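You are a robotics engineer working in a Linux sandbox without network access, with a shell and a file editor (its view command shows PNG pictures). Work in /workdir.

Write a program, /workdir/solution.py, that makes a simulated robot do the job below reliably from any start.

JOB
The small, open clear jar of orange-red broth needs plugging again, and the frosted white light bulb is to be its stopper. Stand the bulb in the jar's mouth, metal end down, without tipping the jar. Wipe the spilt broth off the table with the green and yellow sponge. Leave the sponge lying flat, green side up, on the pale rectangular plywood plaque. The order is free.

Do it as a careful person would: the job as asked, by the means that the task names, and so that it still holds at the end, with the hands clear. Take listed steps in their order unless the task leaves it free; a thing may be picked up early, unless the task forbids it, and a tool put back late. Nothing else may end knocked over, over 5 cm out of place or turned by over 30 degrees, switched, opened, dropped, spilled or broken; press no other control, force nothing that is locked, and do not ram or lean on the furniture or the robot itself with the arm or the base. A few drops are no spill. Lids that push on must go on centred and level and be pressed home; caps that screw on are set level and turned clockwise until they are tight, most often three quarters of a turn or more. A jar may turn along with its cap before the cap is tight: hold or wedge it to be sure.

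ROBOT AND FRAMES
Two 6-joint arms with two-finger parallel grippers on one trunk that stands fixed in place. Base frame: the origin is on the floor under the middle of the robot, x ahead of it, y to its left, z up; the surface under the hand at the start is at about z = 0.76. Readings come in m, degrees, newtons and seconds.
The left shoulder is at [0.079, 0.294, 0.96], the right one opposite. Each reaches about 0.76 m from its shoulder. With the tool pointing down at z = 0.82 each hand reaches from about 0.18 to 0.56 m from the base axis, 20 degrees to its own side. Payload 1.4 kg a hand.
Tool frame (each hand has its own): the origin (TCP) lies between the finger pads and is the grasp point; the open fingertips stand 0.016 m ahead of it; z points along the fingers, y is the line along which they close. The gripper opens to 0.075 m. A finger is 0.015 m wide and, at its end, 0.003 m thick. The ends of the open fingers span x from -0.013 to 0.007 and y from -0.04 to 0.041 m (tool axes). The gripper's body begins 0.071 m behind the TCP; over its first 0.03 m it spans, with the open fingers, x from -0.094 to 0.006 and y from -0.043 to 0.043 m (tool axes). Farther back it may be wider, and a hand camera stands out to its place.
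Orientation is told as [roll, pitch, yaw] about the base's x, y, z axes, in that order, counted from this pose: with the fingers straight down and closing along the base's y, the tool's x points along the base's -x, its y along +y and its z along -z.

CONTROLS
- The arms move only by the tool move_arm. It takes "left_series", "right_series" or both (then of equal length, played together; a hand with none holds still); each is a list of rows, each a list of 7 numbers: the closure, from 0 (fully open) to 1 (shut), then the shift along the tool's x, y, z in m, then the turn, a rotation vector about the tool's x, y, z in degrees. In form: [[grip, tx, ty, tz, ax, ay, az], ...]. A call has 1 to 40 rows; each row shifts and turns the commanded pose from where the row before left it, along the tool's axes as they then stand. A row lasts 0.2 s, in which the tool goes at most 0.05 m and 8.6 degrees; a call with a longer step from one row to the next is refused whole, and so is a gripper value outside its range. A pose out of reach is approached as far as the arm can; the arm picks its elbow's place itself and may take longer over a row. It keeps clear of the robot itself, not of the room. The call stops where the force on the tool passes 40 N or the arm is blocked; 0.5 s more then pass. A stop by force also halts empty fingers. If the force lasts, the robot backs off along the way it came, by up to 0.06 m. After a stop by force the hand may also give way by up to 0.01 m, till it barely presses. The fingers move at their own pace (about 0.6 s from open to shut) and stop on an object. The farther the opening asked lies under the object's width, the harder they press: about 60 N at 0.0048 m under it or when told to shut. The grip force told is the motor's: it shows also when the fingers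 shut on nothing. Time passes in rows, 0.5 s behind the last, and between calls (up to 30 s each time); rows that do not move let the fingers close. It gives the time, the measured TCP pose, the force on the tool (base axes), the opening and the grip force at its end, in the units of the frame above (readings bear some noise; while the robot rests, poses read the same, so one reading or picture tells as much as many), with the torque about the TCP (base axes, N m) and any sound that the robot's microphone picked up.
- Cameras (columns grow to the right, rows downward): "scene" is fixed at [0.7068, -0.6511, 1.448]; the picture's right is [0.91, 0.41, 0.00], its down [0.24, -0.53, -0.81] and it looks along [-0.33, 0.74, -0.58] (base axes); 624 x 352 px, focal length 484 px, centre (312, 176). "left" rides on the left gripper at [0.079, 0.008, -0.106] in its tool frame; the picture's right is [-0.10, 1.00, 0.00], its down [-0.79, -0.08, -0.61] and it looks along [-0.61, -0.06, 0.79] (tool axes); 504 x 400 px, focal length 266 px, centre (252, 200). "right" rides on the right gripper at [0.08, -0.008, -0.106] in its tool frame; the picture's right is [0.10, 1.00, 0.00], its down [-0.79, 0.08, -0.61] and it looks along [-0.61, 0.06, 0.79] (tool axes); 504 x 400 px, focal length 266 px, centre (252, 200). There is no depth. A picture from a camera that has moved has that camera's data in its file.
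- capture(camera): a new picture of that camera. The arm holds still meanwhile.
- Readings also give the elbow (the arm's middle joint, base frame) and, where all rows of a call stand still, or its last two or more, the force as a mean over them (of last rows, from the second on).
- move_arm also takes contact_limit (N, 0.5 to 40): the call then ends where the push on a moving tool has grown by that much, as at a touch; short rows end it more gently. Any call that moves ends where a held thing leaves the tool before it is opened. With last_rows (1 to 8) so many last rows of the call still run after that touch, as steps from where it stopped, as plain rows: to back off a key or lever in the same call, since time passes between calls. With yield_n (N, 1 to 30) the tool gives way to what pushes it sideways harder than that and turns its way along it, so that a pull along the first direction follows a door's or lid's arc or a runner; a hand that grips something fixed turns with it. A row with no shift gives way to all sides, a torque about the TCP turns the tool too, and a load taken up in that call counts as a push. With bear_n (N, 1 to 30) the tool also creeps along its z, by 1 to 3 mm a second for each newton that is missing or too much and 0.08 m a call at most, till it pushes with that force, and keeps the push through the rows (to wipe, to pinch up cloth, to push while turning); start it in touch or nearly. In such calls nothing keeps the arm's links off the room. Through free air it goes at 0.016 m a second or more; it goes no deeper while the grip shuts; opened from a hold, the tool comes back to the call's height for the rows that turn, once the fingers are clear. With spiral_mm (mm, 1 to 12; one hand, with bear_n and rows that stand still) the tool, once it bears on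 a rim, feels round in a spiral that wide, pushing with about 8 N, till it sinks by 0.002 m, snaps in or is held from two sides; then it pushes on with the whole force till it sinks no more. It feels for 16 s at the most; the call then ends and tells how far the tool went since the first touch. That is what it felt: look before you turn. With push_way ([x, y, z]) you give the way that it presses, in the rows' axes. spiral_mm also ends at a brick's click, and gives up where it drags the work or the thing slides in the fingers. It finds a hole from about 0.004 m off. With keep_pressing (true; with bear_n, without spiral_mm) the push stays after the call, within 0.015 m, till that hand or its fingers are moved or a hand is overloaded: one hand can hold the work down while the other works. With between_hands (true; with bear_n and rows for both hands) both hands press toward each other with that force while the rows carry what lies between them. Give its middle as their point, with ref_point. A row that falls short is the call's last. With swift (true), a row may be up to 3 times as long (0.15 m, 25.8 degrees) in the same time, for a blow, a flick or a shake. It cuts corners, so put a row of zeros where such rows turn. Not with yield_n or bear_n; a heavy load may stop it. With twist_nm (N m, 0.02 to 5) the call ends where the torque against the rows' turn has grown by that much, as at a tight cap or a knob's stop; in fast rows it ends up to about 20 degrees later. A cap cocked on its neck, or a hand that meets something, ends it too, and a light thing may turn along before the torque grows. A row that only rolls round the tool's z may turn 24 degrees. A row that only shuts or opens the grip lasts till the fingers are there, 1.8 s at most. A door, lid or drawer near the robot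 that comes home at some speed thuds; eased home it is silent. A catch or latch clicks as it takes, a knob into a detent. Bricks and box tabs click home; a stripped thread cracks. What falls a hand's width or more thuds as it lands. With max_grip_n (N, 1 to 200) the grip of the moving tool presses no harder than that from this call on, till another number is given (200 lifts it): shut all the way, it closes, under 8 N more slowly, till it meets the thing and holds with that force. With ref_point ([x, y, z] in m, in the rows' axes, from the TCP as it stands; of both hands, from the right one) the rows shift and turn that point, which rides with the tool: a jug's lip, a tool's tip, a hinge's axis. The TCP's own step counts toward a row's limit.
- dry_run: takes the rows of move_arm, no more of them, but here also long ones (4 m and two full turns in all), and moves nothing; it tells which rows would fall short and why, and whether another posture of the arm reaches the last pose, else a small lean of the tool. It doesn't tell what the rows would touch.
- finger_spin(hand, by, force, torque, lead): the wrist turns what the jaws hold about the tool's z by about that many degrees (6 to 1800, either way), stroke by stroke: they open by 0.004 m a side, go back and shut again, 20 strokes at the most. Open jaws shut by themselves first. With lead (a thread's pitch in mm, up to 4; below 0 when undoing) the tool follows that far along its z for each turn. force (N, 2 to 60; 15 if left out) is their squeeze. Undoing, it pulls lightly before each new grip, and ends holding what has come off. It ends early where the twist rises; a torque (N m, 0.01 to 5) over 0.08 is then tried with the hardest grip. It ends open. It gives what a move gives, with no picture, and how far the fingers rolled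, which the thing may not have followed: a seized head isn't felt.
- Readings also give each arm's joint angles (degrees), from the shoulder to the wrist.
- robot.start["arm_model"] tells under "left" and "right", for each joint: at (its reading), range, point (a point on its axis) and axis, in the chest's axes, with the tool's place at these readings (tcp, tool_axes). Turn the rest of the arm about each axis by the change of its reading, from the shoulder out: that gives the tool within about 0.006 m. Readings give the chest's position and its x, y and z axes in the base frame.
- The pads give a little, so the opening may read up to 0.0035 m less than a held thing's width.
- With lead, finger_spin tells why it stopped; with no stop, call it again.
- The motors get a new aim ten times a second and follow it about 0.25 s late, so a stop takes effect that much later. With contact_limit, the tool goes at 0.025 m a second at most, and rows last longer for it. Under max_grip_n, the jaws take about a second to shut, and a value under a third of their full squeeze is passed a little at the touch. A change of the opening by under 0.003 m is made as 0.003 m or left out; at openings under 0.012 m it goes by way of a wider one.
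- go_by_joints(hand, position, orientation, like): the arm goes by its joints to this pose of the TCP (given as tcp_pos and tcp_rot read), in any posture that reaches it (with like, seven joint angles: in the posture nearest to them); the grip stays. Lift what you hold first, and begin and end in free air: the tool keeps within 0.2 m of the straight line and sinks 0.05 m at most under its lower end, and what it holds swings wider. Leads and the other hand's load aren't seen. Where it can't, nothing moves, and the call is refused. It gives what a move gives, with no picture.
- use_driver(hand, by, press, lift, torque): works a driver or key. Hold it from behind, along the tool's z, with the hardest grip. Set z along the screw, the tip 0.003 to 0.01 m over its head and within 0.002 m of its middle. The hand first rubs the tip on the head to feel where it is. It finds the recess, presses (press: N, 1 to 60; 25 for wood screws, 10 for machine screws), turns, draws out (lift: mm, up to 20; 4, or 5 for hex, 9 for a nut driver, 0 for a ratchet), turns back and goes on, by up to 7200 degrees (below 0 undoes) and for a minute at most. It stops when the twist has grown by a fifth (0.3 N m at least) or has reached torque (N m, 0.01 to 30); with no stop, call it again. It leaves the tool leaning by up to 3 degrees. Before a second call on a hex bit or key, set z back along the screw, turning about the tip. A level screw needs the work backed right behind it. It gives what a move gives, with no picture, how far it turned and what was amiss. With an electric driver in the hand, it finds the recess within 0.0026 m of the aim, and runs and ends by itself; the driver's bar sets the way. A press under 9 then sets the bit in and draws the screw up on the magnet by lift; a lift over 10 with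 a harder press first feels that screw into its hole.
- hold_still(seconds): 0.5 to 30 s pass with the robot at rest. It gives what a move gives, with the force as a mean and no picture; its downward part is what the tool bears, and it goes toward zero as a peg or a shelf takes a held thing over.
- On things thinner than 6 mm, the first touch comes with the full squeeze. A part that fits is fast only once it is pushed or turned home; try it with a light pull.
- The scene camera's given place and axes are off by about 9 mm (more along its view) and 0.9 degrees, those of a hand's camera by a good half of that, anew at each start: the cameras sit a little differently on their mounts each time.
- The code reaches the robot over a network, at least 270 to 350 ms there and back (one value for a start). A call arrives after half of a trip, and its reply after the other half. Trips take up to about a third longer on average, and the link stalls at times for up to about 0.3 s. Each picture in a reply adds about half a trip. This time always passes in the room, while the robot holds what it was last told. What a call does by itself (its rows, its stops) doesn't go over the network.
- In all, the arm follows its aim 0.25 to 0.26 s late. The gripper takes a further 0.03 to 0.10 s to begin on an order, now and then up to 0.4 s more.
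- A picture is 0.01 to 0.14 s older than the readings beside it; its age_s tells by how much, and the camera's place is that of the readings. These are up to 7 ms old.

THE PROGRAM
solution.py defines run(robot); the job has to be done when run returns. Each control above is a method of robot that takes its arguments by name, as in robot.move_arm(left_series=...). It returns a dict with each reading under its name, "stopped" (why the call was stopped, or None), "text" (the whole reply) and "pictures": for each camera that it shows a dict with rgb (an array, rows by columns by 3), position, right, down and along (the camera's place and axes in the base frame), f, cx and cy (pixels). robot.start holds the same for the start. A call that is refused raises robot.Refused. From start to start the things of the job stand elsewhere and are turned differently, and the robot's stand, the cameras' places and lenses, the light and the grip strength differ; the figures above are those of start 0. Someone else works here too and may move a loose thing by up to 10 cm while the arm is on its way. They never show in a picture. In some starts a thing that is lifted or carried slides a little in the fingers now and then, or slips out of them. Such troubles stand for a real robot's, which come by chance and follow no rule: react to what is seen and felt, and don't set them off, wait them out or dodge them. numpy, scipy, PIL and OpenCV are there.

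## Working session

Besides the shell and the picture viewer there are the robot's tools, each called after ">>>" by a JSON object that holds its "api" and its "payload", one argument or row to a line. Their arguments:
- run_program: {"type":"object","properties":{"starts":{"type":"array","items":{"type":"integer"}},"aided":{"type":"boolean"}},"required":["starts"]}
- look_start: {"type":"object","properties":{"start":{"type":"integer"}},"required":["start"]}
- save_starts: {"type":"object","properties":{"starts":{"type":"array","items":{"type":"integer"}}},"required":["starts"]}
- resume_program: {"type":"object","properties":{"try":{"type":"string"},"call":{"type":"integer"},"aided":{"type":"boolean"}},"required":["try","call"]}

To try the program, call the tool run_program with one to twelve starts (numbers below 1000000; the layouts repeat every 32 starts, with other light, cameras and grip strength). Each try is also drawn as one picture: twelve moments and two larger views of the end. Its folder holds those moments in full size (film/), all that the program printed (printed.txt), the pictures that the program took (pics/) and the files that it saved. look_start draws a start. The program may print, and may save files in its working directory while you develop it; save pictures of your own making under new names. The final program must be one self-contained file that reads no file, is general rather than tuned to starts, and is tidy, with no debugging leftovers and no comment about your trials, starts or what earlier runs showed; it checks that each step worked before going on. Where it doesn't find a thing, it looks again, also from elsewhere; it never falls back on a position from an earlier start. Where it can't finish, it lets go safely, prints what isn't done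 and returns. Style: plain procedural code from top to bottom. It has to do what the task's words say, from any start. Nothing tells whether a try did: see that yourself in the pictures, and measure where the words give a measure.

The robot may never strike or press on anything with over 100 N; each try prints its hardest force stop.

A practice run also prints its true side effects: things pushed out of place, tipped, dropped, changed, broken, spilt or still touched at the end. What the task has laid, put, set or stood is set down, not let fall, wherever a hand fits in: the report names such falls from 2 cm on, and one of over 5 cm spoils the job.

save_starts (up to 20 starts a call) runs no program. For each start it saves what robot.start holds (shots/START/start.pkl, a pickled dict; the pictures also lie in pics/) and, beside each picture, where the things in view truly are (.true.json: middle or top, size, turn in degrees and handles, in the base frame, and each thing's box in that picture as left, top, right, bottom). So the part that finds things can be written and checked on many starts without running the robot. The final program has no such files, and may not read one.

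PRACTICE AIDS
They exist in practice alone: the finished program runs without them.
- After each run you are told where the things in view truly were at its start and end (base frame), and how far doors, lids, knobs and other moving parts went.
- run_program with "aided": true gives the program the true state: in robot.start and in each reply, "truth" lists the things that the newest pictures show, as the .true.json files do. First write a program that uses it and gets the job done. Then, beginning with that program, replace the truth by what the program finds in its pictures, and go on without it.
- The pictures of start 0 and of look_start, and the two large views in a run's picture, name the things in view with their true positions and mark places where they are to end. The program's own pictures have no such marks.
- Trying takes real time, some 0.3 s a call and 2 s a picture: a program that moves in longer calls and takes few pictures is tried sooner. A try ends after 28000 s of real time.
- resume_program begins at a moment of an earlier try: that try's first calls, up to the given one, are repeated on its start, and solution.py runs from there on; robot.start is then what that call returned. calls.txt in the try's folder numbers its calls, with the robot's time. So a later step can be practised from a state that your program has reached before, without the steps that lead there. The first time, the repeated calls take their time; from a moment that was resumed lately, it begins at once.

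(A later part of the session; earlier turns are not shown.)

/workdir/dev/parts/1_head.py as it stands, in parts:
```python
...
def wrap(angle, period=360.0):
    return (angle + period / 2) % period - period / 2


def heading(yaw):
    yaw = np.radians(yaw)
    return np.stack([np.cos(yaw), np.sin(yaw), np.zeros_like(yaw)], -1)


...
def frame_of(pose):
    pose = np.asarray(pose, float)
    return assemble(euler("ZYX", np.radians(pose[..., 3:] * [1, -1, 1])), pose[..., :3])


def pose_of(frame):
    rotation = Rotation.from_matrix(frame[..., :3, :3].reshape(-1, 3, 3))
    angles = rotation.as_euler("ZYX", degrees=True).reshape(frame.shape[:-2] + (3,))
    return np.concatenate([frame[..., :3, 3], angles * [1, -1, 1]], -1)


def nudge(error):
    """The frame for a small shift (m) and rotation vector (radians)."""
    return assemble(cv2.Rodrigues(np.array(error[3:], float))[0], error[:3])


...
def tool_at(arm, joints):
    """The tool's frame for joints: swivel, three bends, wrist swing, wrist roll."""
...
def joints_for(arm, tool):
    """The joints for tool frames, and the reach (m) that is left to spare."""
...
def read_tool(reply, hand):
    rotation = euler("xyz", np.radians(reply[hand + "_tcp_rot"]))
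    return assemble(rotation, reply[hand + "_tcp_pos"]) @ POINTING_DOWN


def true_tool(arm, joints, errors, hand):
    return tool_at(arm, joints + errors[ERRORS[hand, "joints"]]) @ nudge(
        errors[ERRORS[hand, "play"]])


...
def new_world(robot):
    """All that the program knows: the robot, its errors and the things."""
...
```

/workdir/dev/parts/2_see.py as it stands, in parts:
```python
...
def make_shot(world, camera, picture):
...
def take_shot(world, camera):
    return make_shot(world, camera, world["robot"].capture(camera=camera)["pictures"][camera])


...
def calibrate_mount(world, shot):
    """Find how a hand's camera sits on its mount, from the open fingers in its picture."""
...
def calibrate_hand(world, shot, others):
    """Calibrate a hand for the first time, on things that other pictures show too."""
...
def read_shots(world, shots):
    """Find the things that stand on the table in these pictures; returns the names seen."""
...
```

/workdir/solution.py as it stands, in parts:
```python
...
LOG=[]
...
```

```bash
cd /workdir; cat dev/lib.py dev/common.py dev/view.py dev/t8.py dev/t9.py; cat solution.py
```

```text
import glob,types,sys
def build(names=None):
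    return ''.join(open(f).read() for f in sorted(glob.glob('/workdir/dev/parts/*.py')))
S=types.ModuleType('S'); exec(compile(build(),'sol','exec'),S.__dict__)
class Fake:
    def __init__(s,st): s.start=st
import pickle,json,numpy as np,cv2
from scipy.spatial.transform import Rotation
np.set_printoptions(precision=4,suppress=True,linewidth=170)
def load(s):
    st=pickle.load(open(f'/workdir/shots/{s}/start.pkl','rb')); T={}; B={}
    for c in ['scene','left','right']:
        B[c]={}
        for t in json.load(open(f'/workdir/shots/{s}/pics/000_{c}.true.json'))['things']:
            if 'centre' in t:
                T[t['name']]=t
                if 'box' in t: B[c][t['name']]=t['box']
    return st,truth(T.values()),B
def truth(L):
    T={}
    for t in L:
        if 'centre' not in t: continue
        y=t.get('yaw',0)
        if 'corners' in t:
            c=np.array(t['corners'])[:,:2]; d=c[0]-c[3]+c[1]-c[2]; d2=c[0]-c[1]+c[3]-c[2]
            if np.linalg.norm(d2)>np.linalg.norm(d): d=d2
            y=np.degrees(np.arctan2(d[1],d[0]))
        n={'frosted bulb':'bulb','bead jar':'jar','plywood plaque':'plaque','wide craft stick':'stick','white mixing cup':'cup'}.get(t['name'],t['name'])
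        T[n]=np.array([*t['centre'],y])
    return T
def proj(p,X):
    d=np.asarray(X)-p['position']; z=d@p['along']
    return np.stack([p['cx']+p['f']*(d@p['right'])/z,p['cy']+p['f']*(d@p['down'])/z],-1)
import sys,cv2,numpy as np,glob,os
# usage: view.py out cols scale files...
out,cols,sc=sys.argv[1],int(sys.argv[2]),float(sys.argv[3]); ims=[]
for f in sys.argv[4:]:
    im=cv2.imread(f); c=np.zeros((max(400,im.shape[0]) if any('scene' not in g for g in sys.argv[4:]) else im.shape[0],max(im.shape[1],624 if any('scene' in g for g in sys.argv[4:]) else 0),3),np.uint8); c[:im.shape[0],:im.shape[1]]=im
    c=cv2.resize(c,None,fx=sc,fy=sc,interpolation=cv2.INTER_AREA if sc<1 else cv2.INTER_CUBIC)
    p=f.split('/'); cv2.putText(c,(p[1]+' ' if len(p)>2 else '')+os.path.basename(f)[:-4],(4,14),0,0.45,(0,255,255),1); ims.append(c)
while len(ims)%cols: ims.append(np.zeros_like(ims[0]))
cv2.imwrite(out,np.vstack([np.hstack(ims[i:i+cols]) for i in range(0,len(ims),cols)]))
from common import *
from lib import *
import time
for s in range(40):
    st,T,B=load(s); w=S.new_world(Fake(st)); o=f'{s:2d} '; t0=time.time()
    for h in S.HANDS:
        tool=S.read_tool(st,h); q,_=S.joints_for(w['arms'][h],tool); assert abs(S.tool_at(w['arms'][h],q)-tool).max()<1e-6
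        o+=str(int(S.calibrate_mount(w,S.make_shot(w,h,st['pictures'][h]))))
    if s==0: print(np.degrees(w['arms']['left']['limits']),np.degrees(w['arms']['right']['limits']),w['arms']['left'])
    sh=S.make_shot(w,'scene',st['pictures']['scene']); cam=S.true_camera(w,sh,w['errors'])
    for n in S.SHAPES:
        p,sc=S.search(sh,cam,n,[S.RESTING_Z[n]]); t=T.get(n)
        o+=f' | {n[:3]} {sc:.2f} '+('   ?' if t is None or p is None else '%3.0f %3.0f'%(np.linalg.norm(p[:2]-t[:2])*1e3,0 if n in('jar','bulb') else S.wrap(p[3]-t[3],180)))
    print(o,'%.1fs'%(time.time()-t0))
from common import *
from lib import *
import time,sys
CAL={(o['s'],o['i']):o for o in pickle.load(open('cal.pkl','rb'))}
def err(w,T,names): return ' '.join(f"{n[:3]}({(w['things'][n][0]-T[n][0])*1e3:.0f},{(w['things'][n][1]-T[n][1])*1e3:.0f})" if n in T else n[:3]+'?' for n in sorted(names))
for s in map(int,sys.argv[1:]):
    L=pickle.load(open(f'../runs/004_start{s}/log.pkl','rb')); st=L[0][1]; T={}
    for k,r in L: T.update(truth(r.get('truth',[])))
    w=S.new_world(Fake(st))
    for h in S.HANDS: S.calibrate_mount(w,S.make_shot(w,h,st['pictures'][h]))
    sc=S.make_shot(w,'scene',st['pictures']['scene']); n=S.read_shots(w,[sc]); print(s,'scene',err(w,T,n))
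    for i,(k,r) in enumerate(L):
        if k!='cap': continue
        (h,p),=r['pictures'].items()
        if h=='scene' or i%6==2 and i>2: continue
        t0=time.time(); sh=S.make_shot(w,h,p)
        if h not in w['aligned']: print('  align',h,S.calibrate_hand(w,sh,[sc]))
        if h not in w['aligned']: continue
        n=S.read_shots(w,[sc,sh]); o=CAL[s,i]; cam=S.true_camera(w,sh,w['errors'])
        d=Rotation.from_matrix(cam[:3,:3]@(Rotation.from_rotvec(o['x'][:3]).as_matrix()@sh['given'][:3,:3]).T).as_rotvec()
        print('  ',i,h[0],err(w,T,sh['shows']),np.degrees(d).round(1) if o['good'] else '',((cam[:3,3]-sh['given'][:3,3]-o['x'][3:])*1e3).round(0) if o['good'] else '','play',(w['errors'][S.ERRORS[h,'play']]*[1e3,1e3,1e3,57,57,57]).round(1),'%.1fs'%(time.time()-t0))
import pickle
import numpy as np
from scipy.spatial.transform import Rotation
np.set_printoptions(precision=4,suppress=True,linewidth=160)
DOWN=np.diag([-1.,1,-1])
LOG=[]
def rot(yaw,tilt):
    return Rotation.from_euler('xyz',[0,-tilt,yaw],degrees=True).as_matrix()@DOWN
def pose(r,h):
    return np.array(r[h+'_tcp_pos']),Rotation.from_euler('xyz',r[h+'_tcp_rot'],degrees=True).as_matrix()@DOWN
def rows(p0,R0,p1,R1,g,step=0.03,turn=7):
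    rv=Rotation.from_matrix(R0.T@R1).as_rotvec()
    n=int(max(1,np.ceil(np.linalg.norm(p1-p0)/step),np.ceil(np.degrees(np.linalg.norm(rv))/turn)))
    out=[];R=R0
    for i in range(n):
        out.append([g,*(R.T@(p1-p0)/n),*np.degrees(rv/n)])
        R=R@Rotation.from_rotvec(rv/n).as_matrix()
    return [[float(x) for x in r] for r in out]
def run(robot):
    cmd={h:pose(robot.start,h) for h in ('left','right')}
    LOG.append(('start',robot.start))
    T={t['name']:np.array(t['centre']) for t in robot.start['truth'] if 'centre' in t}
    def go(h,p,R,g=0,**k):
        p=np.array(p,float)
        r=robot.move_arm(**{h+'_series':rows(*cmd[h],p,R,g)+[[g,0,0,0,0,0,0]]},**k)
        q,Q=pose(r,h); cmd[h]=(q,Q)
        print(h,'cmd',p,'err',q-p,'rot err',np.degrees(Rotation.from_matrix(Q@R.T).as_rotvec()).round(1),'F',r[h+'_ft_force'],r['stopped'],r['time'])
        LOG.append(('move',r)); return r
    def cap(c):
        r=robot.capture(camera=c); LOG.append(('cap',r)); return r
    for p,y,t in [((.30,.15,.98),0,0),((.30,.05,.98),-30,10),((.28,.2,.90),-30,10),((.28,.2,.90),20,25),((.28,.2,.90),-70,25),((.36,.16,.96),-20,20),((.42,.12,.94),-30,30),((.30,.0,.93),-10,25),((.30,-.1,.95),-30,30),((.40,-.1,.98),-45,35),((.35,.25,.90),-40,30),((.30,.3,.96),-30,20),((.25,.35,.98),-30,10)]:
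        go('left',p,rot(y,t)); cap('left')
    for p,y,t in [((.30,-.25,.98),20,0),((.30,-.25,.93),30,30),((.30,-.25,.93),60,30),((.30,-.2,.93),-10,30),((.32,-.25,.96),40,50),((.36,-.25,.92),40,60),((.30,-.1,.98),30,30),((.30,-.1,.98),10,45),((.42,-.1,.98),45,35),((.52,-.2,.98),70,40),((.55,-.2,.96),60,50),((.4,-.35,.98),50,30)]:
        go('right',p,rot(y,t)); cap('right')
    cap('scene')
    pickle.dump(LOG,open('log.pkl','wb'))
```

View /workdir/start0/pics/000_scene.png

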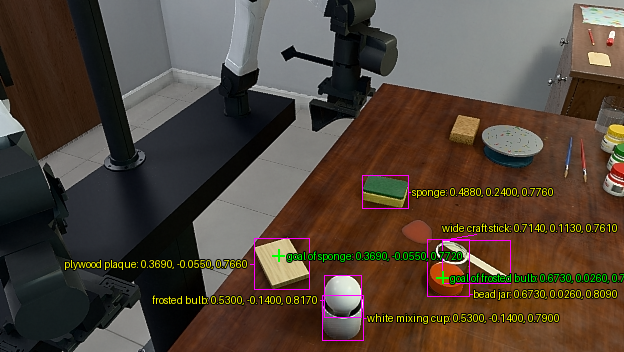

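```bash
cd /workdir; ls runs/004_start2/pics | head -40; python dev/view.py dev/m0.png 4 0.7 runs/004_start2/pics/*left.png; cat shots/0/pics/000_scene.true.json | head -c 2500
```

```text
000_left.json
000_left.png
000_right.json
000_right.png
000_scene.json
000_scene.png
002_left.json
002_left.png
004_left.json
004_left.png
007_left.json
007_left.png
009_left.json
009_left.png
012_left.json
012_left.png
014_left.json
014_left.png
017_left.json
017_left.png
019_left.json
019_left.png
022_left.json
022_left.png
024_left.json
024_left.png
027_left.json
027_left.png
029_left.json
029_left.png
031_left.json
031_left.png
034_right.json
034_right.png
036_right.json
036_right.png
039_right.json
039_right.png
041_right.json
041_right.png
{"time_s": 0.0, "things": [{"name": "frosted bulb", "centre": [0.53, -0.14, 0.817], "size": [0.06, 0.06, 0.106], "yaw": -90.0, "tilt": 0, "foot_top_z": [0.764, 0.87], "box": [324, 275, 361, 317]}, {"name": "bead jar", "top": [0.673, 0.026, 0.764], "size": [0.045, 0.045], "yaw": 81.0}, {"name": "sponge", "centre": [0.488, 0.24, 0.776], "corners": [[0.535, 0.214, 0.763], [0.53, 0.274, 0.777], [0.441, 0.266, 0.789], [0.446, 0.206, 0.763]], "top_z": 0.792, "box": [362, 175, 408, 208]}, {"name": "plywood plaque", "top": [0.369, -0.055, 0.772], "size": [0.06, 0.06], "yaw": 50.0}, {"name": "plywood plaque", "centre": [0.369, -0.055, 0.766], "size": [0.11, 0.075, 0.012], "yaw": 138.0, "tilt": 0, "foot_top_z": [0.76, 0.772], "box": [254, 238, 309, 289]}, {"name": "bead jar", "centre": [0.673, 0.026, 0.809], "size": [0.066, 0.066, 0.098], "yaw": 81.0, "tilt": 0, "foot_top_z": [0.76, 0.858], "box": [427, 239, 469, 296]}, {"name": "tweezers arm", "centre": [0.651, -0.385, 0.764], "moves": "turns", "axis": [0.0, 0.0, 1.0], "pivot": [0.601, -0.375, 0.764],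 "now": -0.0, "shut_open": [0.0, 4.0]}, {"name": "tweezers", "centre": [0.661, -0.377, 0.764], "size": [0.011, 0.124, 0.008], "yaw": -90.0, "tilt": 0, "foot_top_z": [0.76, 0.768]}, {"name": "white mixing cup", "centre": [0.53, -0.14, 0.79], "size": [0.068, 0.066, 0.06], "yaw": -90.0, "tilt": 0, "foot_top_z": [0.76, 0.82], "box": [322, 295, 363, 340]}, {"name": "wide craft stick", "centre": [0.714, 0.113, 0.761], "size": [0.15, 0.018, 0.002], "yaw": -23.0, "tilt": 0, "foot_top_z": [0.76, 0.762], "box": [442, 240, 510, 283]}]}
```

View /workdir/dev/m0.png

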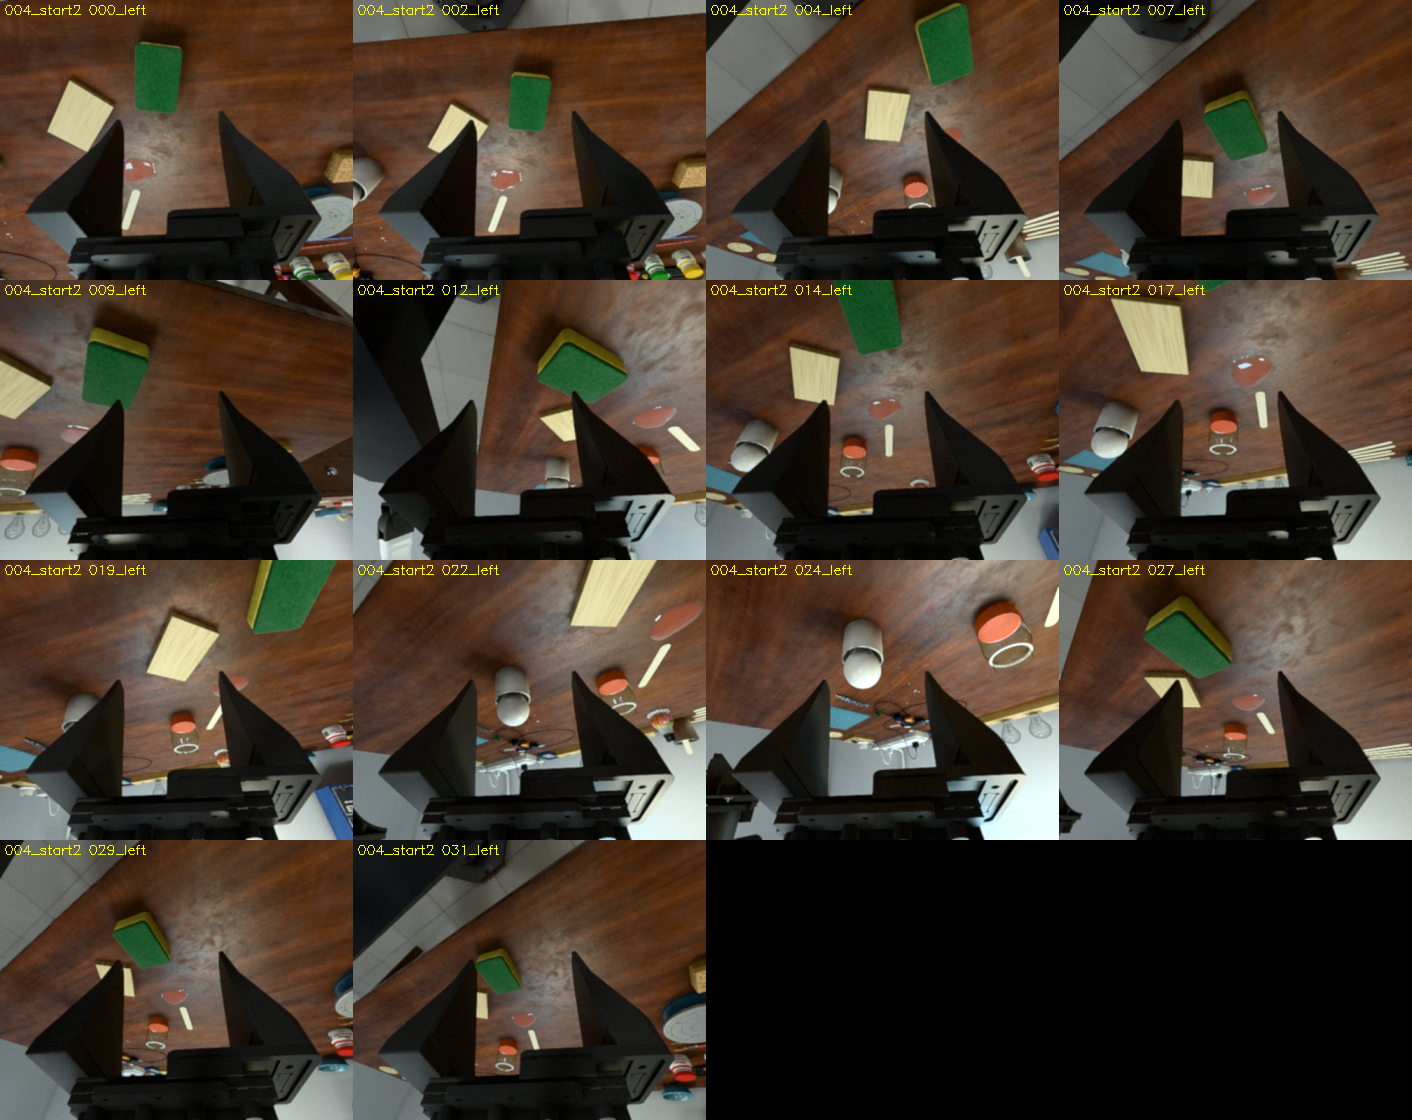

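```bash
cd /workdir; cat > dev/parts/3_move.py <<'EOF'


# ---------------------------------------------------------------- moving

def hand_frame(world, hand):
    """Where the hand truly is, as a frame whose angles are those of a pose."""
    arm = world["arms"][hand]
    joints = joints_for(arm, read_tool(world["reply"], hand))[0]
    return true_tool(arm, joints, world["errors"], hand) @ POINTING_DOWN


def hand_pose(world, hand):
    return pose_of(hand_frame(world, hand))


def joints_to_read(world, hand, frames):
    """What the joints read when the hand truly is at these frames, and the spare reach."""
    errors = world["errors"]
    tools = frames @ POINTING_DOWN @ np.linalg.inv(nudge(errors[ERRORS[hand, "play"]]))
    joints, spare = joints_for(world["arms"][hand], tools)
    return joints - errors[ERRORS[hand, "joints"]], spare


def between(poses, stride):
    """Poses on straight lines through these, at most a stride (m) or 6 degrees apart."""
    path = [np.array(poses[0], float)]
    for pose in poses[1:]:
        change = pose - path[-1]
        change[3:] = wrap(change[3:])
        count = max(np.linalg.norm(change[:3]) / stride, np.abs(change[3:]).sum() / 6, 1)
        path += list(path[-1] + np.linspace(0, 1, int(np.ceil(count)) + 1)[1:, None] * change)
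    return np.array(path)


def send(world, hand, rows, **options):
    """Play rows of shifts and turns; returns why they were stopped, if they were."""
    rows = [[world["grip"][hand], *map(float, row)] for row in rows]
    for first in range(0, len(rows), 40):
        world["reply"] = world["robot"].move_arm(
            **{hand + "_series": rows[first:first + 40]}, **options)
        if world["reply"]["stopped"]:
            return world["reply"]["stopped"]
    return None


def glide(world, hand, poses, stride=0.03, **options):
    """Move the hand through poses; returns why it was stopped, if it was."""
    path = between([hand_pose(world, hand), *poses], stride)
    tools = tool_at(world["arms"][hand], joints_to_read(world, hand, frame_of(path))[0])
    steps = np.linalg.inv(tools[:-1]) @ tools[1:]
    turns = Rotation.from_matrix(steps[:, :3, :3]).as_rotvec(degrees=True)
    return send(world, hand, [*np.hstack([steps[:, :3, 3], turns]), np.zeros(6)], **options)


def settle(world, hand, pose, tolerance=0.002):
    """Make up for the sag of the soft joints."""
    for _ in range(3):
        miss = pose - hand_pose(world, hand)
        if np.linalg.norm(miss[:3]) < tolerance and np.abs(wrap(miss[3:])).max() < 2:
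            return
        glide(world, hand, [pose])


def set_grip(world, hand, closure, **options):
    world["grip"][hand] = closure
    send(world, hand, np.zeros((3, 6)), **options)
    return world["reply"][hand + "_gripper_width"]
EOF
cat > dev/mk.py <<'EOF'
import sys,glob
# usage: mk.py [extra files...]  -> solution.py
src=''.join(open(f).read() for f in sorted(glob.glob('/workdir/dev/parts/*.py')))
for f in sys.argv[1:]: src+='\n\n'+open(f).read()
open('/workdir/solution.py','w').write(src); compile(src,'s','exec'); print(len(src.splitlines()),'lines')
EOF
cat > dev/exp1.py <<'EOF'
import pickle
np.set_printoptions(precision=4,suppress=True,linewidth=160)
def run(robot):
    w=new_world(robot)
    for h in HANDS: calibrate_mount(w,make_shot(w,h,robot.start['pictures'][h]))
    sc=make_shot(w,'scene',robot.start['pictures']['scene']); print(read_shots(w,[sc]))
    def look(h):
        s=[take_shot(w,'scene'),take_shot(w,h)]; read_shots(w,s); print(' look',h,[x['shows'] for x in s])
    def rep(tag,h):
        r=w['reply']; print(tag,hand_pose(w,h),'F',r[h+'_ft_force'],r.get(h+'_mean force'),'w',r[h+'_gripper_width'],r[h+'_finger_force'],r['stopped'],r['time'])
    h='left'
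    glide(w,h,[[.33,.17,.98,-20,15,0]]); print(calibrate_hand(w,take_shot(w,h),[sc]))
    glide(w,h,[[.36,.12,.95,-30,25,0]]); look(h)
    sp=w['things']['sponge']; yaw=wrap(sp[3],180)
    g=np.array([*sp[:2],.788,yaw,20,0]); 
    glide(w,h,[g+[-.02,0,.10,0,0,0]]); look(h)
    sp=w['things']['sponge']; yaw=wrap(sp[3],180); g=np.array([*sp[:2],.788,yaw,20,0])
    glide(w,h,[g+[0,0,.04,0,0,0]]); settle(w,h,g+[0,0,.04,0,0,0]); look(h)
    sp=w['things']['sponge']; yaw=wrap(sp[3],180); g=np.array([*sp[:2],.788,yaw,20,0]); print(w['things'])
    glide(w,h,[g],0.01); rep('down',h); settle(w,h,g); rep('settled',h); take_shot(w,h)
    for f in (8,15,25):
        set_grip(w,h,1.0,max_grip_n=f); rep(f'grip{f}',h); take_shot(w,h)
    glide(w,h,[g+[0,0,.05,0,0,0]],0.015); rep('up',h); take_shot(w,h); take_shot(w,'scene')
    b=w['things']['bulb']; c=np.array([b[0]+.07-.015,b[1]+.30,.81,-20,20,0])
    glide(w,h,[c+[0,0,.03,0,0,0],c]); settle(w,h,c); rep('above',h); take_shot(w,h); take_shot(w,'scene')
    glide(w,h,[c-[0,0,.018,0,0,0]],0.006); rep('near',h)
    down=(hand_frame(w,h)@POINTING_DOWN)[:3,:3].T@-UP
    print(send(w,h,np.zeros((6,6)),bear_n=4,push_way=down.tolist())); rep('bear',h); print(w['reply']['text'][-300:]); take_shot(w,h); take_shot(w,'scene')
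    p=hand_pose(w,h); side=np.append(heading(c[3]+90)*.04,[0,0,0])
    glide(w,h,[p+side,p-side],0.015,bear_n=4,push_way=down.tolist()); rep('wipe',h); take_shot(w,h); take_shot(w,'scene')
    glide(w,h,[c+[-.06,0,.08,0,0,0]]); rep('off',h); take_shot(w,h); take_shot(w,'scene')
    pickle.dump({k:v for k,v in w.items() if k!='robot'},open('w.pkl','wb'))
EOF
python dev/mk.py dev/exp1.py
```

```text
643 lines
```

>>> {"api": "run_program", "payload": {
  "starts": [0],
  "aided": true
}}

```text
start 0: the program ran to its end; ended at 54 s after 42 calls; force stops 0; side effects: sponge is still touched; picture: runs/005_start0/film.png
truly, at the start (base frame, m): frosted bulb middle [0.53, -0.14, 0.817], turned -90.0 degrees; bead jar top [0.673, 0.026, 0.764], turned 81.0 degrees; sponge middle [0.488, 0.24, 0.776]; plywood plaque top [0.369, -0.055, 0.772], turned 50.0 degrees; plywood plaque middle [0.369, -0.055, 0.766], turned 138.0 degrees; bead jar middle [0.673, 0.026, 0.809], turned 81.0 degrees; tweezers arm middle [0.651, -0.385, 0.764], turned to -0.0 degrees (shut 0.0, open 4.0); tweezers middle [0.661, -0.377, 0.764], turned -90.0 degrees; white mixing cup middle [0.53, -0.14, 0.79], turned -90.0 degrees; wide craft stick middle [0.714, 0.113, 0.761], turned -23.0 degrees
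truly, at the end (base frame, m): frosted bulb middle [0.53, -0.14, 0.817], turned -90.0 degrees; bead jar top [0.673, 0.026, 0.764], turned 81.0 degrees; sponge middle [0.505, 0.133, 0.835]; plywood plaque top [0.369, -0.055, 0.772], turned 50.0 degrees; bead jar middle [0.673, 0.026, 0.809], turned 81.0 degrees; wide craft stick middle [0.714, 0.113, 0.761], turned -23.0 degrees; plywood plaque middle [0.369, -0.055, 0.766], turned 138.0 degrees; white mixing cup middle [0.53, -0.14, 0.79], turned -90.0 degrees; tweezers arm middle [0.651, -0.385, 0.764], turned to -0.0 degrees (shut 0.0, open 4.0); tweezers middle [0.661, -0.377, 0.764], turned -90.0 degrees
truly, parts that move: tweezers arm turns from 0 (shut) to 4 (open) degrees: -0 at the start, -0 to -0 on the way, -0 at the end; turntable plate turns from 0 (shut) to 360 (open) degrees: -0 at the start, -0 to -0 on the way, -0 at the end
{'stick', 'sponge', 'jar', 'plaque', 'bulb'}
True
 look left [['sponge', 'plaque', 'jar', 'bulb'], ['sponge', 'plaque', 'stick', 'jar']]
 look left [['sponge', 'plaque', 'stick', 'jar', 'bulb'], ['sponge']]
 look left [['sponge', 'plaque', 'stick', 'jar', 'bulb'], ['sponge']]
{'bulb': array([ 0.5233, -0.1472,  0.84  ,  0.    ,  0.    ,  0.    ]), 'jar': array([ 0.6642,  0.0184,  0.8427, -0.    ,  0.    ,  0.    ]), 'plaque': array([  0.3619,  -0.064 ,   0.772 , 138.5322,   0.    ,   0.    ]), 'sponge': array([0.477 , 0.2316, 0.7917, 5.5164, 0.    , 0.    ]), 'stick': array([  0.7032,   0.106 ,   0.762 , 157.5888,   0.    ,   0.    ])}
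down [ 0.4773  0.2329  0.7903  6.0451 20.1423  0.0648] F [-0.8, 0.8, 1.3] None w 0.0749 0.1 None 20.3
settled [ 0.4756  0.2311  0.7866  5.2639 19.7275  0.0349] F [-3.5, 1.2, 0.6] None w 0.0749 0.0 None 24.0
grip8 [ 0.4783  0.2307  0.7876  5.2603 20.3238 -0.0827] F [-1.3, 0.1, -0.1] [-1.05, 0.54, 0.55] w 0.0468 5.1 None 27.8
grip15 [ 0.4788  0.2309  0.7877  5.2609 20.4226 -0.089 ] F [0.7, -1.0, 1.4] [-0.52, 0.56, 1.05] w 0.0374 7.1 None 29.6
grip25 [ 0.4804  0.2304  0.791   5.1621 20.5209 -0.0965] F [5.7, -0.1, 1.2] [0.41, 0.26, 2.33] w 0.0221 15.6 None 31.6
up [ 0.4732  0.2315  0.8272  5.1712 18.7368  0.3606] F [4.7, 0.1, -2.8] None w 0.02 7.3 None 34.4
above [  0.5804   0.1533   0.8098 -20.1668  20.1106   0.2059] F [-2.1, 0.7, 1.0] None w 0.0036 27.8 None 41.4
near [  0.5808   0.1539   0.7945 -20.0559  20.6104   0.1864] F [-2.3, 2.2, 2.4] None w 0.0036 27.3 None 44.0
None
bear [  0.5816   0.1535   0.7929 -20.0516  20.8103   0.1789] F [-2.9, 1.5, 4.1] [-1.21, 1.57, 4.79] w 0.0036 27.7 None 46.1
ght_finger_force: 0.1
right_joint angles: [-29.1, 5.8, 0.0, 104.4, 70.0, 90.7, -28.8]
right_elbow: [0.1009, -0.3231, 1.2229]
left joints allow a turn about the tool's z of: [110.0, -120.0]
chest position: [0.0001, 0.0002, 0.9599]
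chest axes: [[1.0, 0.0, 0.0001], [0.0, 1.0, 0.0], [-0.0001, 0.0, 1.0]]
wipe [  0.5796   0.1359   0.788  -19.7395  21.82     3.396 ] F [5.0, 4.4, 6.2] None w 0.0036 27.7 None 50.1
off [  0.5037   0.1355   0.8636 -20.123   16.1539  -4.4951] F [6.4, -2.8, -0.3] None w 0.0036 27.9 None 53.1
```

```bash
cd /workdir; ls runs/005_start0/pics/*.png | tr '\n' ' '; python dev/view.py dev/m0.png 4 0.7 $(ls runs/005_start0/pics/*left.png | tail -12)
```

```text
runs/005_start0/pics/000_left.png runs/005_start0/pics/000_right.png runs/005_start0/pics/000_scene.png runs/005_start0/pics/002_left.png runs/005_start0/pics/005_scene.png runs/005_start0/pics/006_left.png runs/005_start0/pics/008_scene.png runs/005_start0/pics/009_left.png runs/005_start0/pics/012_scene.png runs/005_start0/pics/013_left.png runs/005_start0/pics/019_left.png runs/005_start0/pics/022_left.png runs/005_start0/pics/024_left.png runs/005_start0/pics/026_left.png runs/005_start0/pics/029_left.png runs/005_start0/pics/030_scene.png runs/005_start0/pics/036_left.png runs/005_start0/pics/037_scene.png runs/005_start0/pics/040_left.png runs/005_start0/pics/041_scene.png runs/005_start0/pics/043_left.png runs/005_start0/pics/044_scene.png runs/005_start0/pics/046_left.png runs/005_start0/pics/047_scene.png 
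```

View /workdir/dev/m0.png

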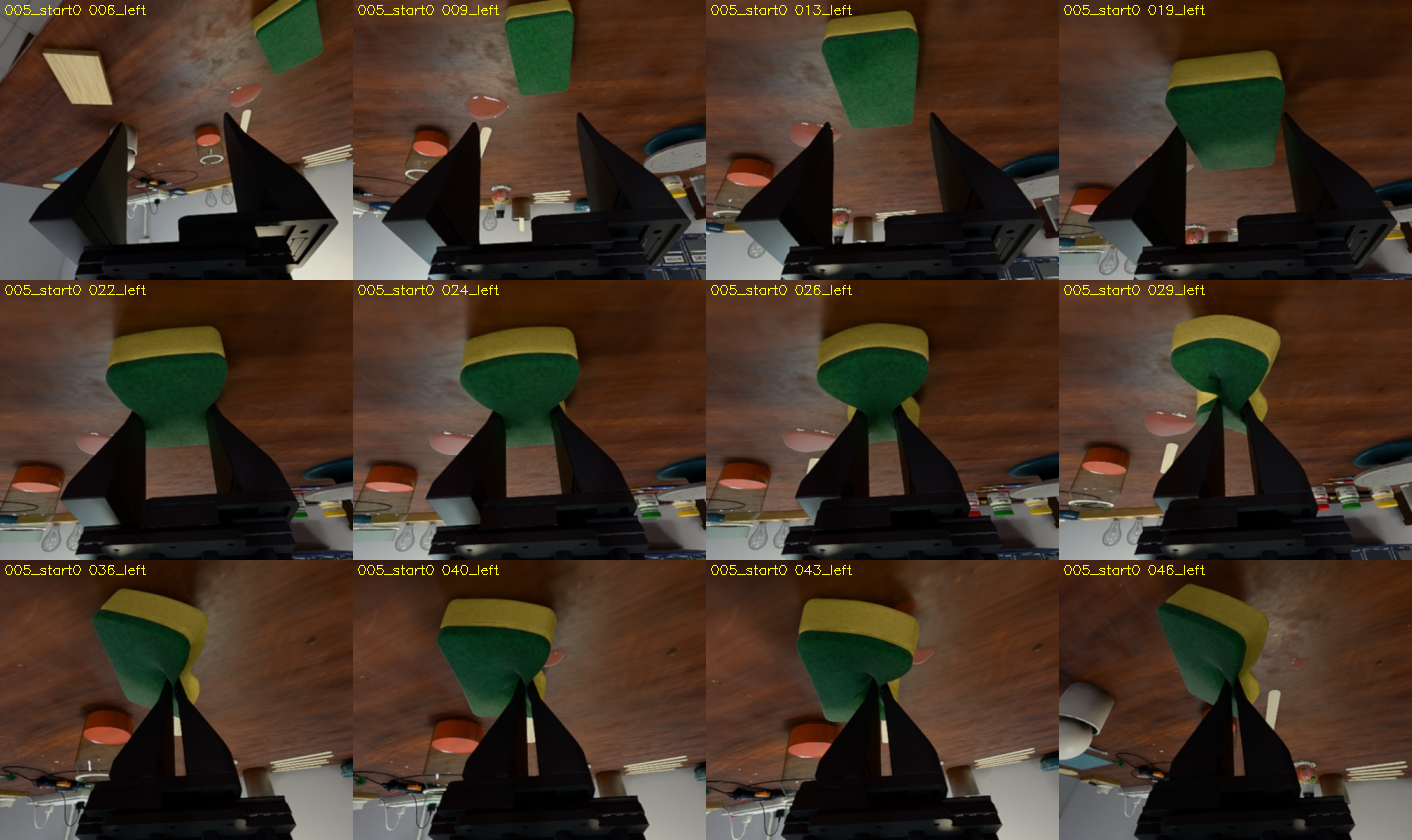

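```bash
cd /workdir; python - <<'EOF'
import cv2,numpy as np
ims=[cv2.resize(cv2.imread(f'runs/005_start0/pics/{n}_scene.png')[120:330,300:540],None,fx=2,fy=2,interpolation=cv2.INTER_CUBIC) for n in ('012','030','037','041','044','047')]
cv2.imwrite('dev/m0.png',np.vstack([np.hstack(ims[:3]),np.hstack(ims[3:])]))
EOF
cat runs/005_start0/calls.txt | cut -c1-110 | sed -n 8,30p
```

```text
8 11.6 s capture
9 14.7 s move_arm
10 16.0 s move_arm
11 16.3 s capture
12 16.8 s capture
13 20.3 s move_arm
14 21.6 s move_arm
15 22.8 s move_arm
16 24.0 s move_arm
17 24.4 s capture
18 27.8 s move_arm
19 28.1 s capture
20 29.6 s move_arm
21 30.0 s capture
22 31.6 s move_arm
23 31.9 s capture
24 34.4 s move_arm
25 34.7 s capture
26 35.2 s capture
27 37.8 s move_arm
28 39.0 s move_arm
29 40.2 s move_arm
30 41.4 s move_arm
```

View /workdir/dev/m0.png

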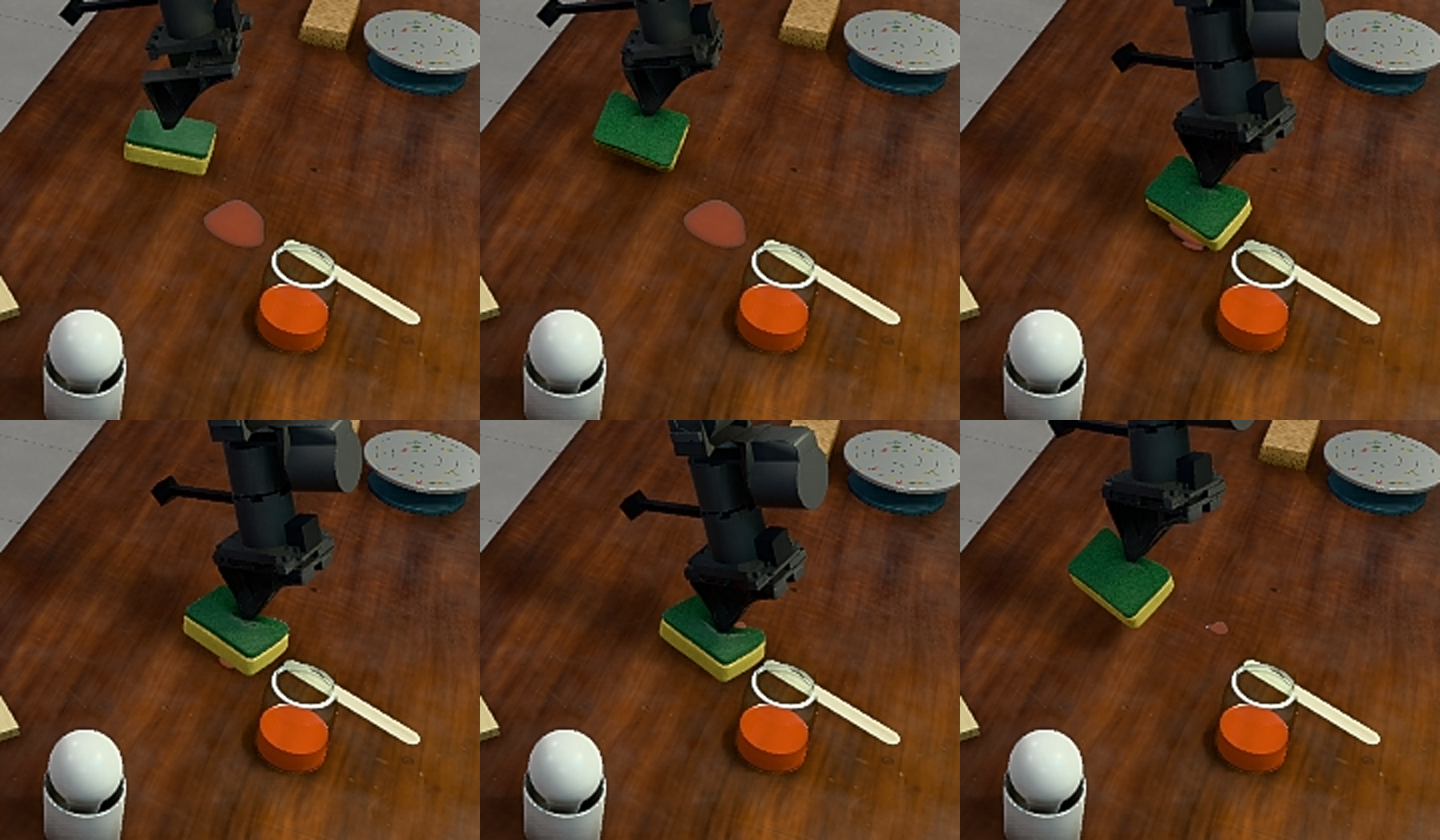

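```bash
cd /workdir; cat > dev/exp1.py <<'EOF'
import pickle
np.set_printoptions(precision=4,suppress=True,linewidth=160)
def run(robot):
    w=new_world(robot); LOG=open('log.txt','w')
    def P(*a): print(*a,file=LOG,flush=True)
    for h in HANDS: calibrate_mount(w,make_shot(w,h,robot.start['pictures'][h]))
    sc=make_shot(w,'scene',robot.start['pictures']['scene']); read_shots(w,[sc])
    def look(h):
        s=[take_shot(w,'scene'),take_shot(w,h)]; read_shots(w,s); P(' look',h,[x['shows'] for x in s])
    def rep(tag,h):
        r=w['reply']; P(tag,hand_pose(w,h),'F',r[h+'_ft_force'],r.get(h+'_mean force'),'w',r[h+'_gripper_width'],r[h+'_finger_force'],r['stopped'],r['time'])
    U=np.array([0,0,1.,0,0,0])
    h='left'
    glide(w,h,[[.33,.17,.98,-20,15,0]]); P(calibrate_hand(w,take_shot(w,h),[sc]))
    glide(w,h,[[.36,.12,.95,-30,25,0]]); look(h)
    sp=w['things']['sponge']; g=np.array([*sp[:2],.783,wrap(sp[3],180),20,0])
    glide(w,h,[g+U*.05]); settle(w,h,g+U*.05); look(h)
    sp=w['things']['sponge']; g=np.array([*sp[:2],.783,wrap(sp[3],180),20,0])
    glide(w,h,[g],0.01); rep('down',h); settle(w,h,g); rep('settled',h)
    set_grip(w,h,0.42); rep('grip',h); take_shot(w,h)
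    glide(w,h,[g+U*.05],0.015); rep('up',h); take_shot(w,h)
    b=w['things']['bulb']; c=np.array([b[0]+.07-.012,b[1]+.305,.81,-20,20,0])
    glide(w,h,[c+U*.03,c]); settle(w,h,c); rep('above',h); take_shot(w,h)
    glide(w,h,[c-U*.022],0.006); rep('near',h)
    down=(hand_frame(w,h)@POINTING_DOWN)[:3,:3].T@-UP
    send(w,h,np.zeros((6,6)),bear_n=3,push_way=down.tolist()); rep('bear',h); take_shot(w,h)
    p=hand_pose(w,h); side=np.append(heading(c[3]+90)*.04,[0,0,0])
    for k in (1,-1,1):
        q=p+k*side; q[2]=hand_pose(w,h)[2]
        glide(w,h,[q],0.012,bear_n=3,push_way=down.tolist()); rep('wipe',h); P('   miss',hand_pose(w,h)-q); take_shot(w,h)
    glide(w,h,[hand_pose(w,h)+U*.05,c+[-.06,0,.06,0,0,0]]); rep('off',h); take_shot(w,h); take_shot(w,'scene')
    pl=w['things']['plaque']; q=np.array([*pl[:2],.795,wrap(pl[3],180),20,0])
    glide(w,h,[q+U*.07]); settle(w,h,q+U*.07); rep('over plaque',h); take_shot(w,h); take_shot(w,'scene')
    glide(w,h,[q],0.008); settle(w,h,q); rep('on plaque',h); take_shot(w,h)
    set_grip(w,h,0.0); rep('open',h); take_shot(w,h)
    glide(w,h,[q+U*.06,q+U*.16,[.3,.3,.98,0,0,0]]); 
    h='right'
    sc=take_shot(w,'scene'); read_shots(w,[sc])
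    glide(w,h,[[.30,-.25,.98,25,25,0]]); P(calibrate_hand(w,take_shot(w,h),[sc]))
    glide(w,h,[[.40,-.25,.94,40,45,0]]); look(h)
    b=w['things']['bulb']; g=np.array([*b[:3],10,58,0]); a=g+[-.03,0,.06,0,0,0]
    glide(w,h,[a]); settle(w,h,a); look(h)
    b=w['things']['bulb']; g=np.array([*b[:3],10,58,0]); a=g+[-.03,-.005,.02,0,0,0]
    glide(w,h,[a,g],0.012); settle(w,h,g); rep('at bulb',h); take_shot(w,h)
    set_grip(w,h,1.0,max_grip_n=15); rep('grip',h); take_shot(w,h)
    glide(w,h,[g+U*.09],0.01); rep('lifted',h); take_shot(w,h); take_shot(w,'scene')
    j=w['things']['jar']; q=np.array([*j[:2],.88,28,58,0])
    a=q+U*.075-np.append(heading(28.)*.08+heading(118.)*.04,[0,0,0])
    glide(w,h,[g+U*.115,a],0.02); settle(w,h,a); rep('standoff',h); take_shot(w,h); take_shot(w,'scene')
    glide(w,h,[q+U*.075],0.015); settle(w,h,q+U*.075); rep('over jar',h); take_shot(w,h); take_shot(w,'scene')
    for z in (.045,.02,.008,.002):
        glide(w,h,[q+U*z],0.005,contact_limit=6); rep(f'in {z}',h)
    take_shot(w,h); take_shot(w,'scene')
    set_grip(w,h,0.0); rep('open',h); take_shot(w,h)
    glide(w,h,[q+np.append(-heading(28.)*.06+UP*.04,[0,0,0]),a+U*.02],0.012); take_shot(w,h); take_shot(w,'scene')
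    P(w['things'])
    pickle.dump({k:v for k,v in w.items() if k!='robot'},open('w.pkl','wb'))
EOF
python dev/mk.py dev/exp1.py
```

```text
668 lines
```

>>> {"api": "run_program", "payload": {
  "starts": [0],
  "aided": true
}}

```text
start 0: the program ran to its end; ended at 113 s after 80 calls; force stops 0; side effects: sponge was laid on the spill, not wiped over it; picture: runs/006_start0/film.png
truly, at the start (base frame, m): frosted bulb middle [0.53, -0.14, 0.817], turned -90.0 degrees; bead jar top [0.673, 0.026, 0.764], turned 81.0 degrees; sponge middle [0.488, 0.24, 0.776]; plywood plaque top [0.369, -0.055, 0.772], turned 50.0 degrees; plywood plaque middle [0.369, -0.055, 0.766], turned 138.0 degrees; bead jar middle [0.673, 0.026, 0.809], turned 81.0 degrees; tweezers arm middle [0.651, -0.385, 0.764], turned to -0.0 degrees (shut 0.0, open 4.0); tweezers middle [0.661, -0.377, 0.764], turned -90.0 degrees; white mixing cup middle [0.53, -0.14, 0.79], turned -90.0 degrees; wide craft stick middle [0.714, 0.113, 0.761], turned -23.0 degrees
truly, at the end (base frame, m): frosted bulb middle [0.671, 0.026, 0.856], turned -70.0 degrees; bead jar top [0.672, 0.025, 0.764], turned 79.0 degrees; sponge middle [0.479, 0.237, 0.776]; plywood plaque top [0.369, -0.055, 0.772], turned 50.0 degrees; bead jar middle [0.672, 0.025, 0.809], turned 79.0 degrees; white mixing cup middle [0.53, -0.14, 0.79], turned -90.0 degrees; wide craft stick middle [0.714, 0.113, 0.761], turned -23.0 degrees; plywood plaque middle [0.369, -0.055, 0.766], turned 138.0 degrees; tweezers middle [0.661, -0.377, 0.764], turned -90.0 degrees; tweezers arm middle [0.651, -0.385, 0.764], turned to -0.0 degrees (shut 0.0, open 4.0)
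truly, parts that move: tweezers arm turns from 0 (shut) to 4 (open) degrees: -0 at the start, -0 to -0 on the way, -0 at the end; turntable plate turns from 0 (shut) to 360 (open) degrees: -0 at the start, -0 to -0 on the way, -0 at the end; glue gun trigger turns from 0 (shut) to 20 (open) degrees: -0 at the start, -0 to -0 on the way, -0 at the end
```

```bash
cd /workdir; cat runs/006_start0/log.txt; python dev/view.py dev/m0.png 4 0.7 $(ls runs/006_start0/pics/*left.png | tail -12);  python dev/view.py dev/m1.png 4 0.7 $(ls runs/006_start0/pics/*right.png | tail -11)
```

```text
True
 look left [['sponge', 'plaque', 'stick', 'jar', 'bulb'], ['sponge', 'plaque', 'jar']]
 look left [['sponge', 'plaque', 'stick', 'jar', 'bulb'], []]
down [ 0.494   0.2316  0.7891  4.8541 19.9946  0.1476] F [-2.2, 0.0, 2.7] None w 0.0749 0.1 None 16.5
settled [ 0.4927  0.2297  0.7831  4.4502 20.2939  0.0416] F [1.9, -1.3, 3.9] None w 0.0749 0.1 None 19.0
grip [ 0.4934  0.231   0.7831  4.2521 20.4885  0.6317] F [-0.9, 0.7, 3.9] [-0.97, 0.53, 3.76] w 0.0421 2.7 None 21.1
up [ 0.4814  0.2287  0.8165  4.2189 17.5899  0.1944] F [0.2, 0.7, -2.0] None w 0.0416 0.0 None 23.4
above [  0.5903   0.1557   0.8095 -19.6641  20.2111  -0.3018] F [5.4, -2.3, 0.2] None w 0.0416 0.1 None 27.6
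near [  0.5865   0.1562   0.7887 -19.9596  19.7136  -0.2213] F [1.6, 0.2, 0.0] None w 0.0416 0.0 None 29.9
bear [  0.5927   0.1542   0.7828 -20.148   21.3139  -0.0254] F [-0.6, 1.3, 1.9] [0.53, 0.0, 1.69] w 0.0416 0.0 None 32.0
wipe [  0.6049   0.1919   0.765  -20.2142  20.9837   0.1315] F [-0.4, -0.8, 0.1] None w 0.0416 0.0 None 34.3
   miss [-0.0015  0.0002 -0.0178 -0.0663 -0.3303  0.1569]
wipe [  0.583    0.1205   0.7549 -21.4425  21.3678   1.7166] F [7.7, -2.6, 3.2] None w 0.0445 0.1 None 37.2
   miss [ 0.004   0.0039 -0.0101 -1.2946  0.0539  1.7419]
wipe [  0.6011   0.1679   0.7544 -19.2709  22.1773  -4.7015] F [-8.3, 0.0, 2.6] None w 0.0445 0.0 None 40.1
   miss [-0.0052 -0.0239 -0.0005  0.877   0.8633 -4.6761]
off [  0.5299   0.1681   0.8464 -19.905   17.5784   2.4837] F [11.3, -2.1, 0.2] None w 0.0447 0.2 None 42.8
over plaque [  0.3718  -0.0639   0.8645 -42.2361  19.9439   0.0841] F [0.9, -1.0, 0.8] None w 0.0447 0.1 None 49.4
on plaque [  0.3703  -0.0635   0.794  -42.2434  20.2449  -0.0054] F [1.0, -1.2, 2.1] None w 0.0447 0.1 None 54.5
open [  0.3703  -0.0634   0.7938 -42.1455  20.2456  -0.1004] F [0.3, -0.3, 1.5] [-0.76, 0.44, 1.06] w 0.0746 0.0 None 56.7
True
 look right [['sponge', 'plaque', 'stick', 'jar', 'bulb'], ['sponge', 'plaque', 'stick', 'bulb']]
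 look right [['sponge', 'plaque', 'stick', 'jar', 'bulb'], ['bulb']]
at bulb [ 0.5306 -0.1465  0.8396  9.2146 57.8378  0.5798] F [-2.5, -0.6, 2.0] None w 0.0749 0.2 None 81.8
grip [ 0.533  -0.1466  0.841   9.8438 58.5268  0.0298] F [-2.8, 0.0, 1.2] [-2.35, -0.41, 1.31] w 0.059 11.9 None 85.0
lifted [ 0.5302 -0.1472  0.9175 10.6524 56.4846 -0.51  ] F [-0.6, 0.8, -3.3] None w 0.059 11.7 None 88.4
standoff [ 0.6223 -0.057   0.9535 28.376  57.8661 -0.1435] F [-2.2, -1.2, -0.2] None w 0.0582 16.8 None 95.2
over jar [ 0.6738  0.0162  0.9558 27.8378 57.9773  0.2855] F [-0.1, -0.4, 0.5] None w 0.0582 16.4 None 99.7
in 0.045 [ 0.6724  0.0156  0.9413 27.8827 56.5696  0.2883] F [-0.6, 0.6, -0.2] None w 0.0582 16.2 stopped in row 2 (right hand): the force on the tool changed by as much as was asked; the commanded pose now lies on the row's line, as far along as the tool got 101.9
in 0.02 [ 0.672   0.0141  0.9243 27.8142 55.5645  0.2911] F [0.9, 1.5, -1.4] None w 0.0582 16.5 stopped in row 2 (right hand): the force on the tool changed by as much as was asked; the commanded pose now lies on the row's line, as far along as the tool got 103.2
in 0.008 [ 0.6722  0.0145  0.9273 27.3833 55.9764  0.6074] F [-9.6, -5.8, -0.7] None w 0.0582 16.8 stopped in row 2 (right hand): the force on the tool changed by as much as was asked; the commanded pose now lies on the row's line, as far along as the tool got 104.5
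in 0.002 [ 0.672   0.0146  0.9204 27.4683 55.2699  0.5467] F [-0.3, -0.5, -0.4] None w 0.0582 16.1 stopped in row 2 (right hand): the force on the tool changed by as much as was asked; the commanded pose now lies on the row's line, as far along as the tool got 105.7
open [ 0.671   0.0142  0.9164 27.4211 54.9707  0.6041] F [7.3, 3.7, -0.1] [7.36, 3.99, -0.25] w 0.0749 0.2 None 108.3
{'bulb': array([ 0.5308, -0.1472,  0.84  ,  0.    ,  0.    ,  0.    ]), 'jar': array([0.6738, 0.0149, 0.8427, 0.0003, 0.    , 0.    ]), 'plaque': array([  0.3708,  -0.0616,   0.772 , 137.6341,   0.    ,   0.    ]), 'sponge': array([  0.4826,   0.2269,   0.792 , 177.3379,   0.    ,   0.    ]), 'stick': array([  0.7132,   0.1014,   0.762 , 156.6726,   0.    ,   0.    ])}
```

```bash
cd /workdir; python dev/view.py dev/m0.png 4 0.7 $(ls runs/006_start0/pics/*left.png | sed -n 3,6p) $(ls runs/006_start0/pics/*right.png | tail -12)
```

```text
(no output)
```

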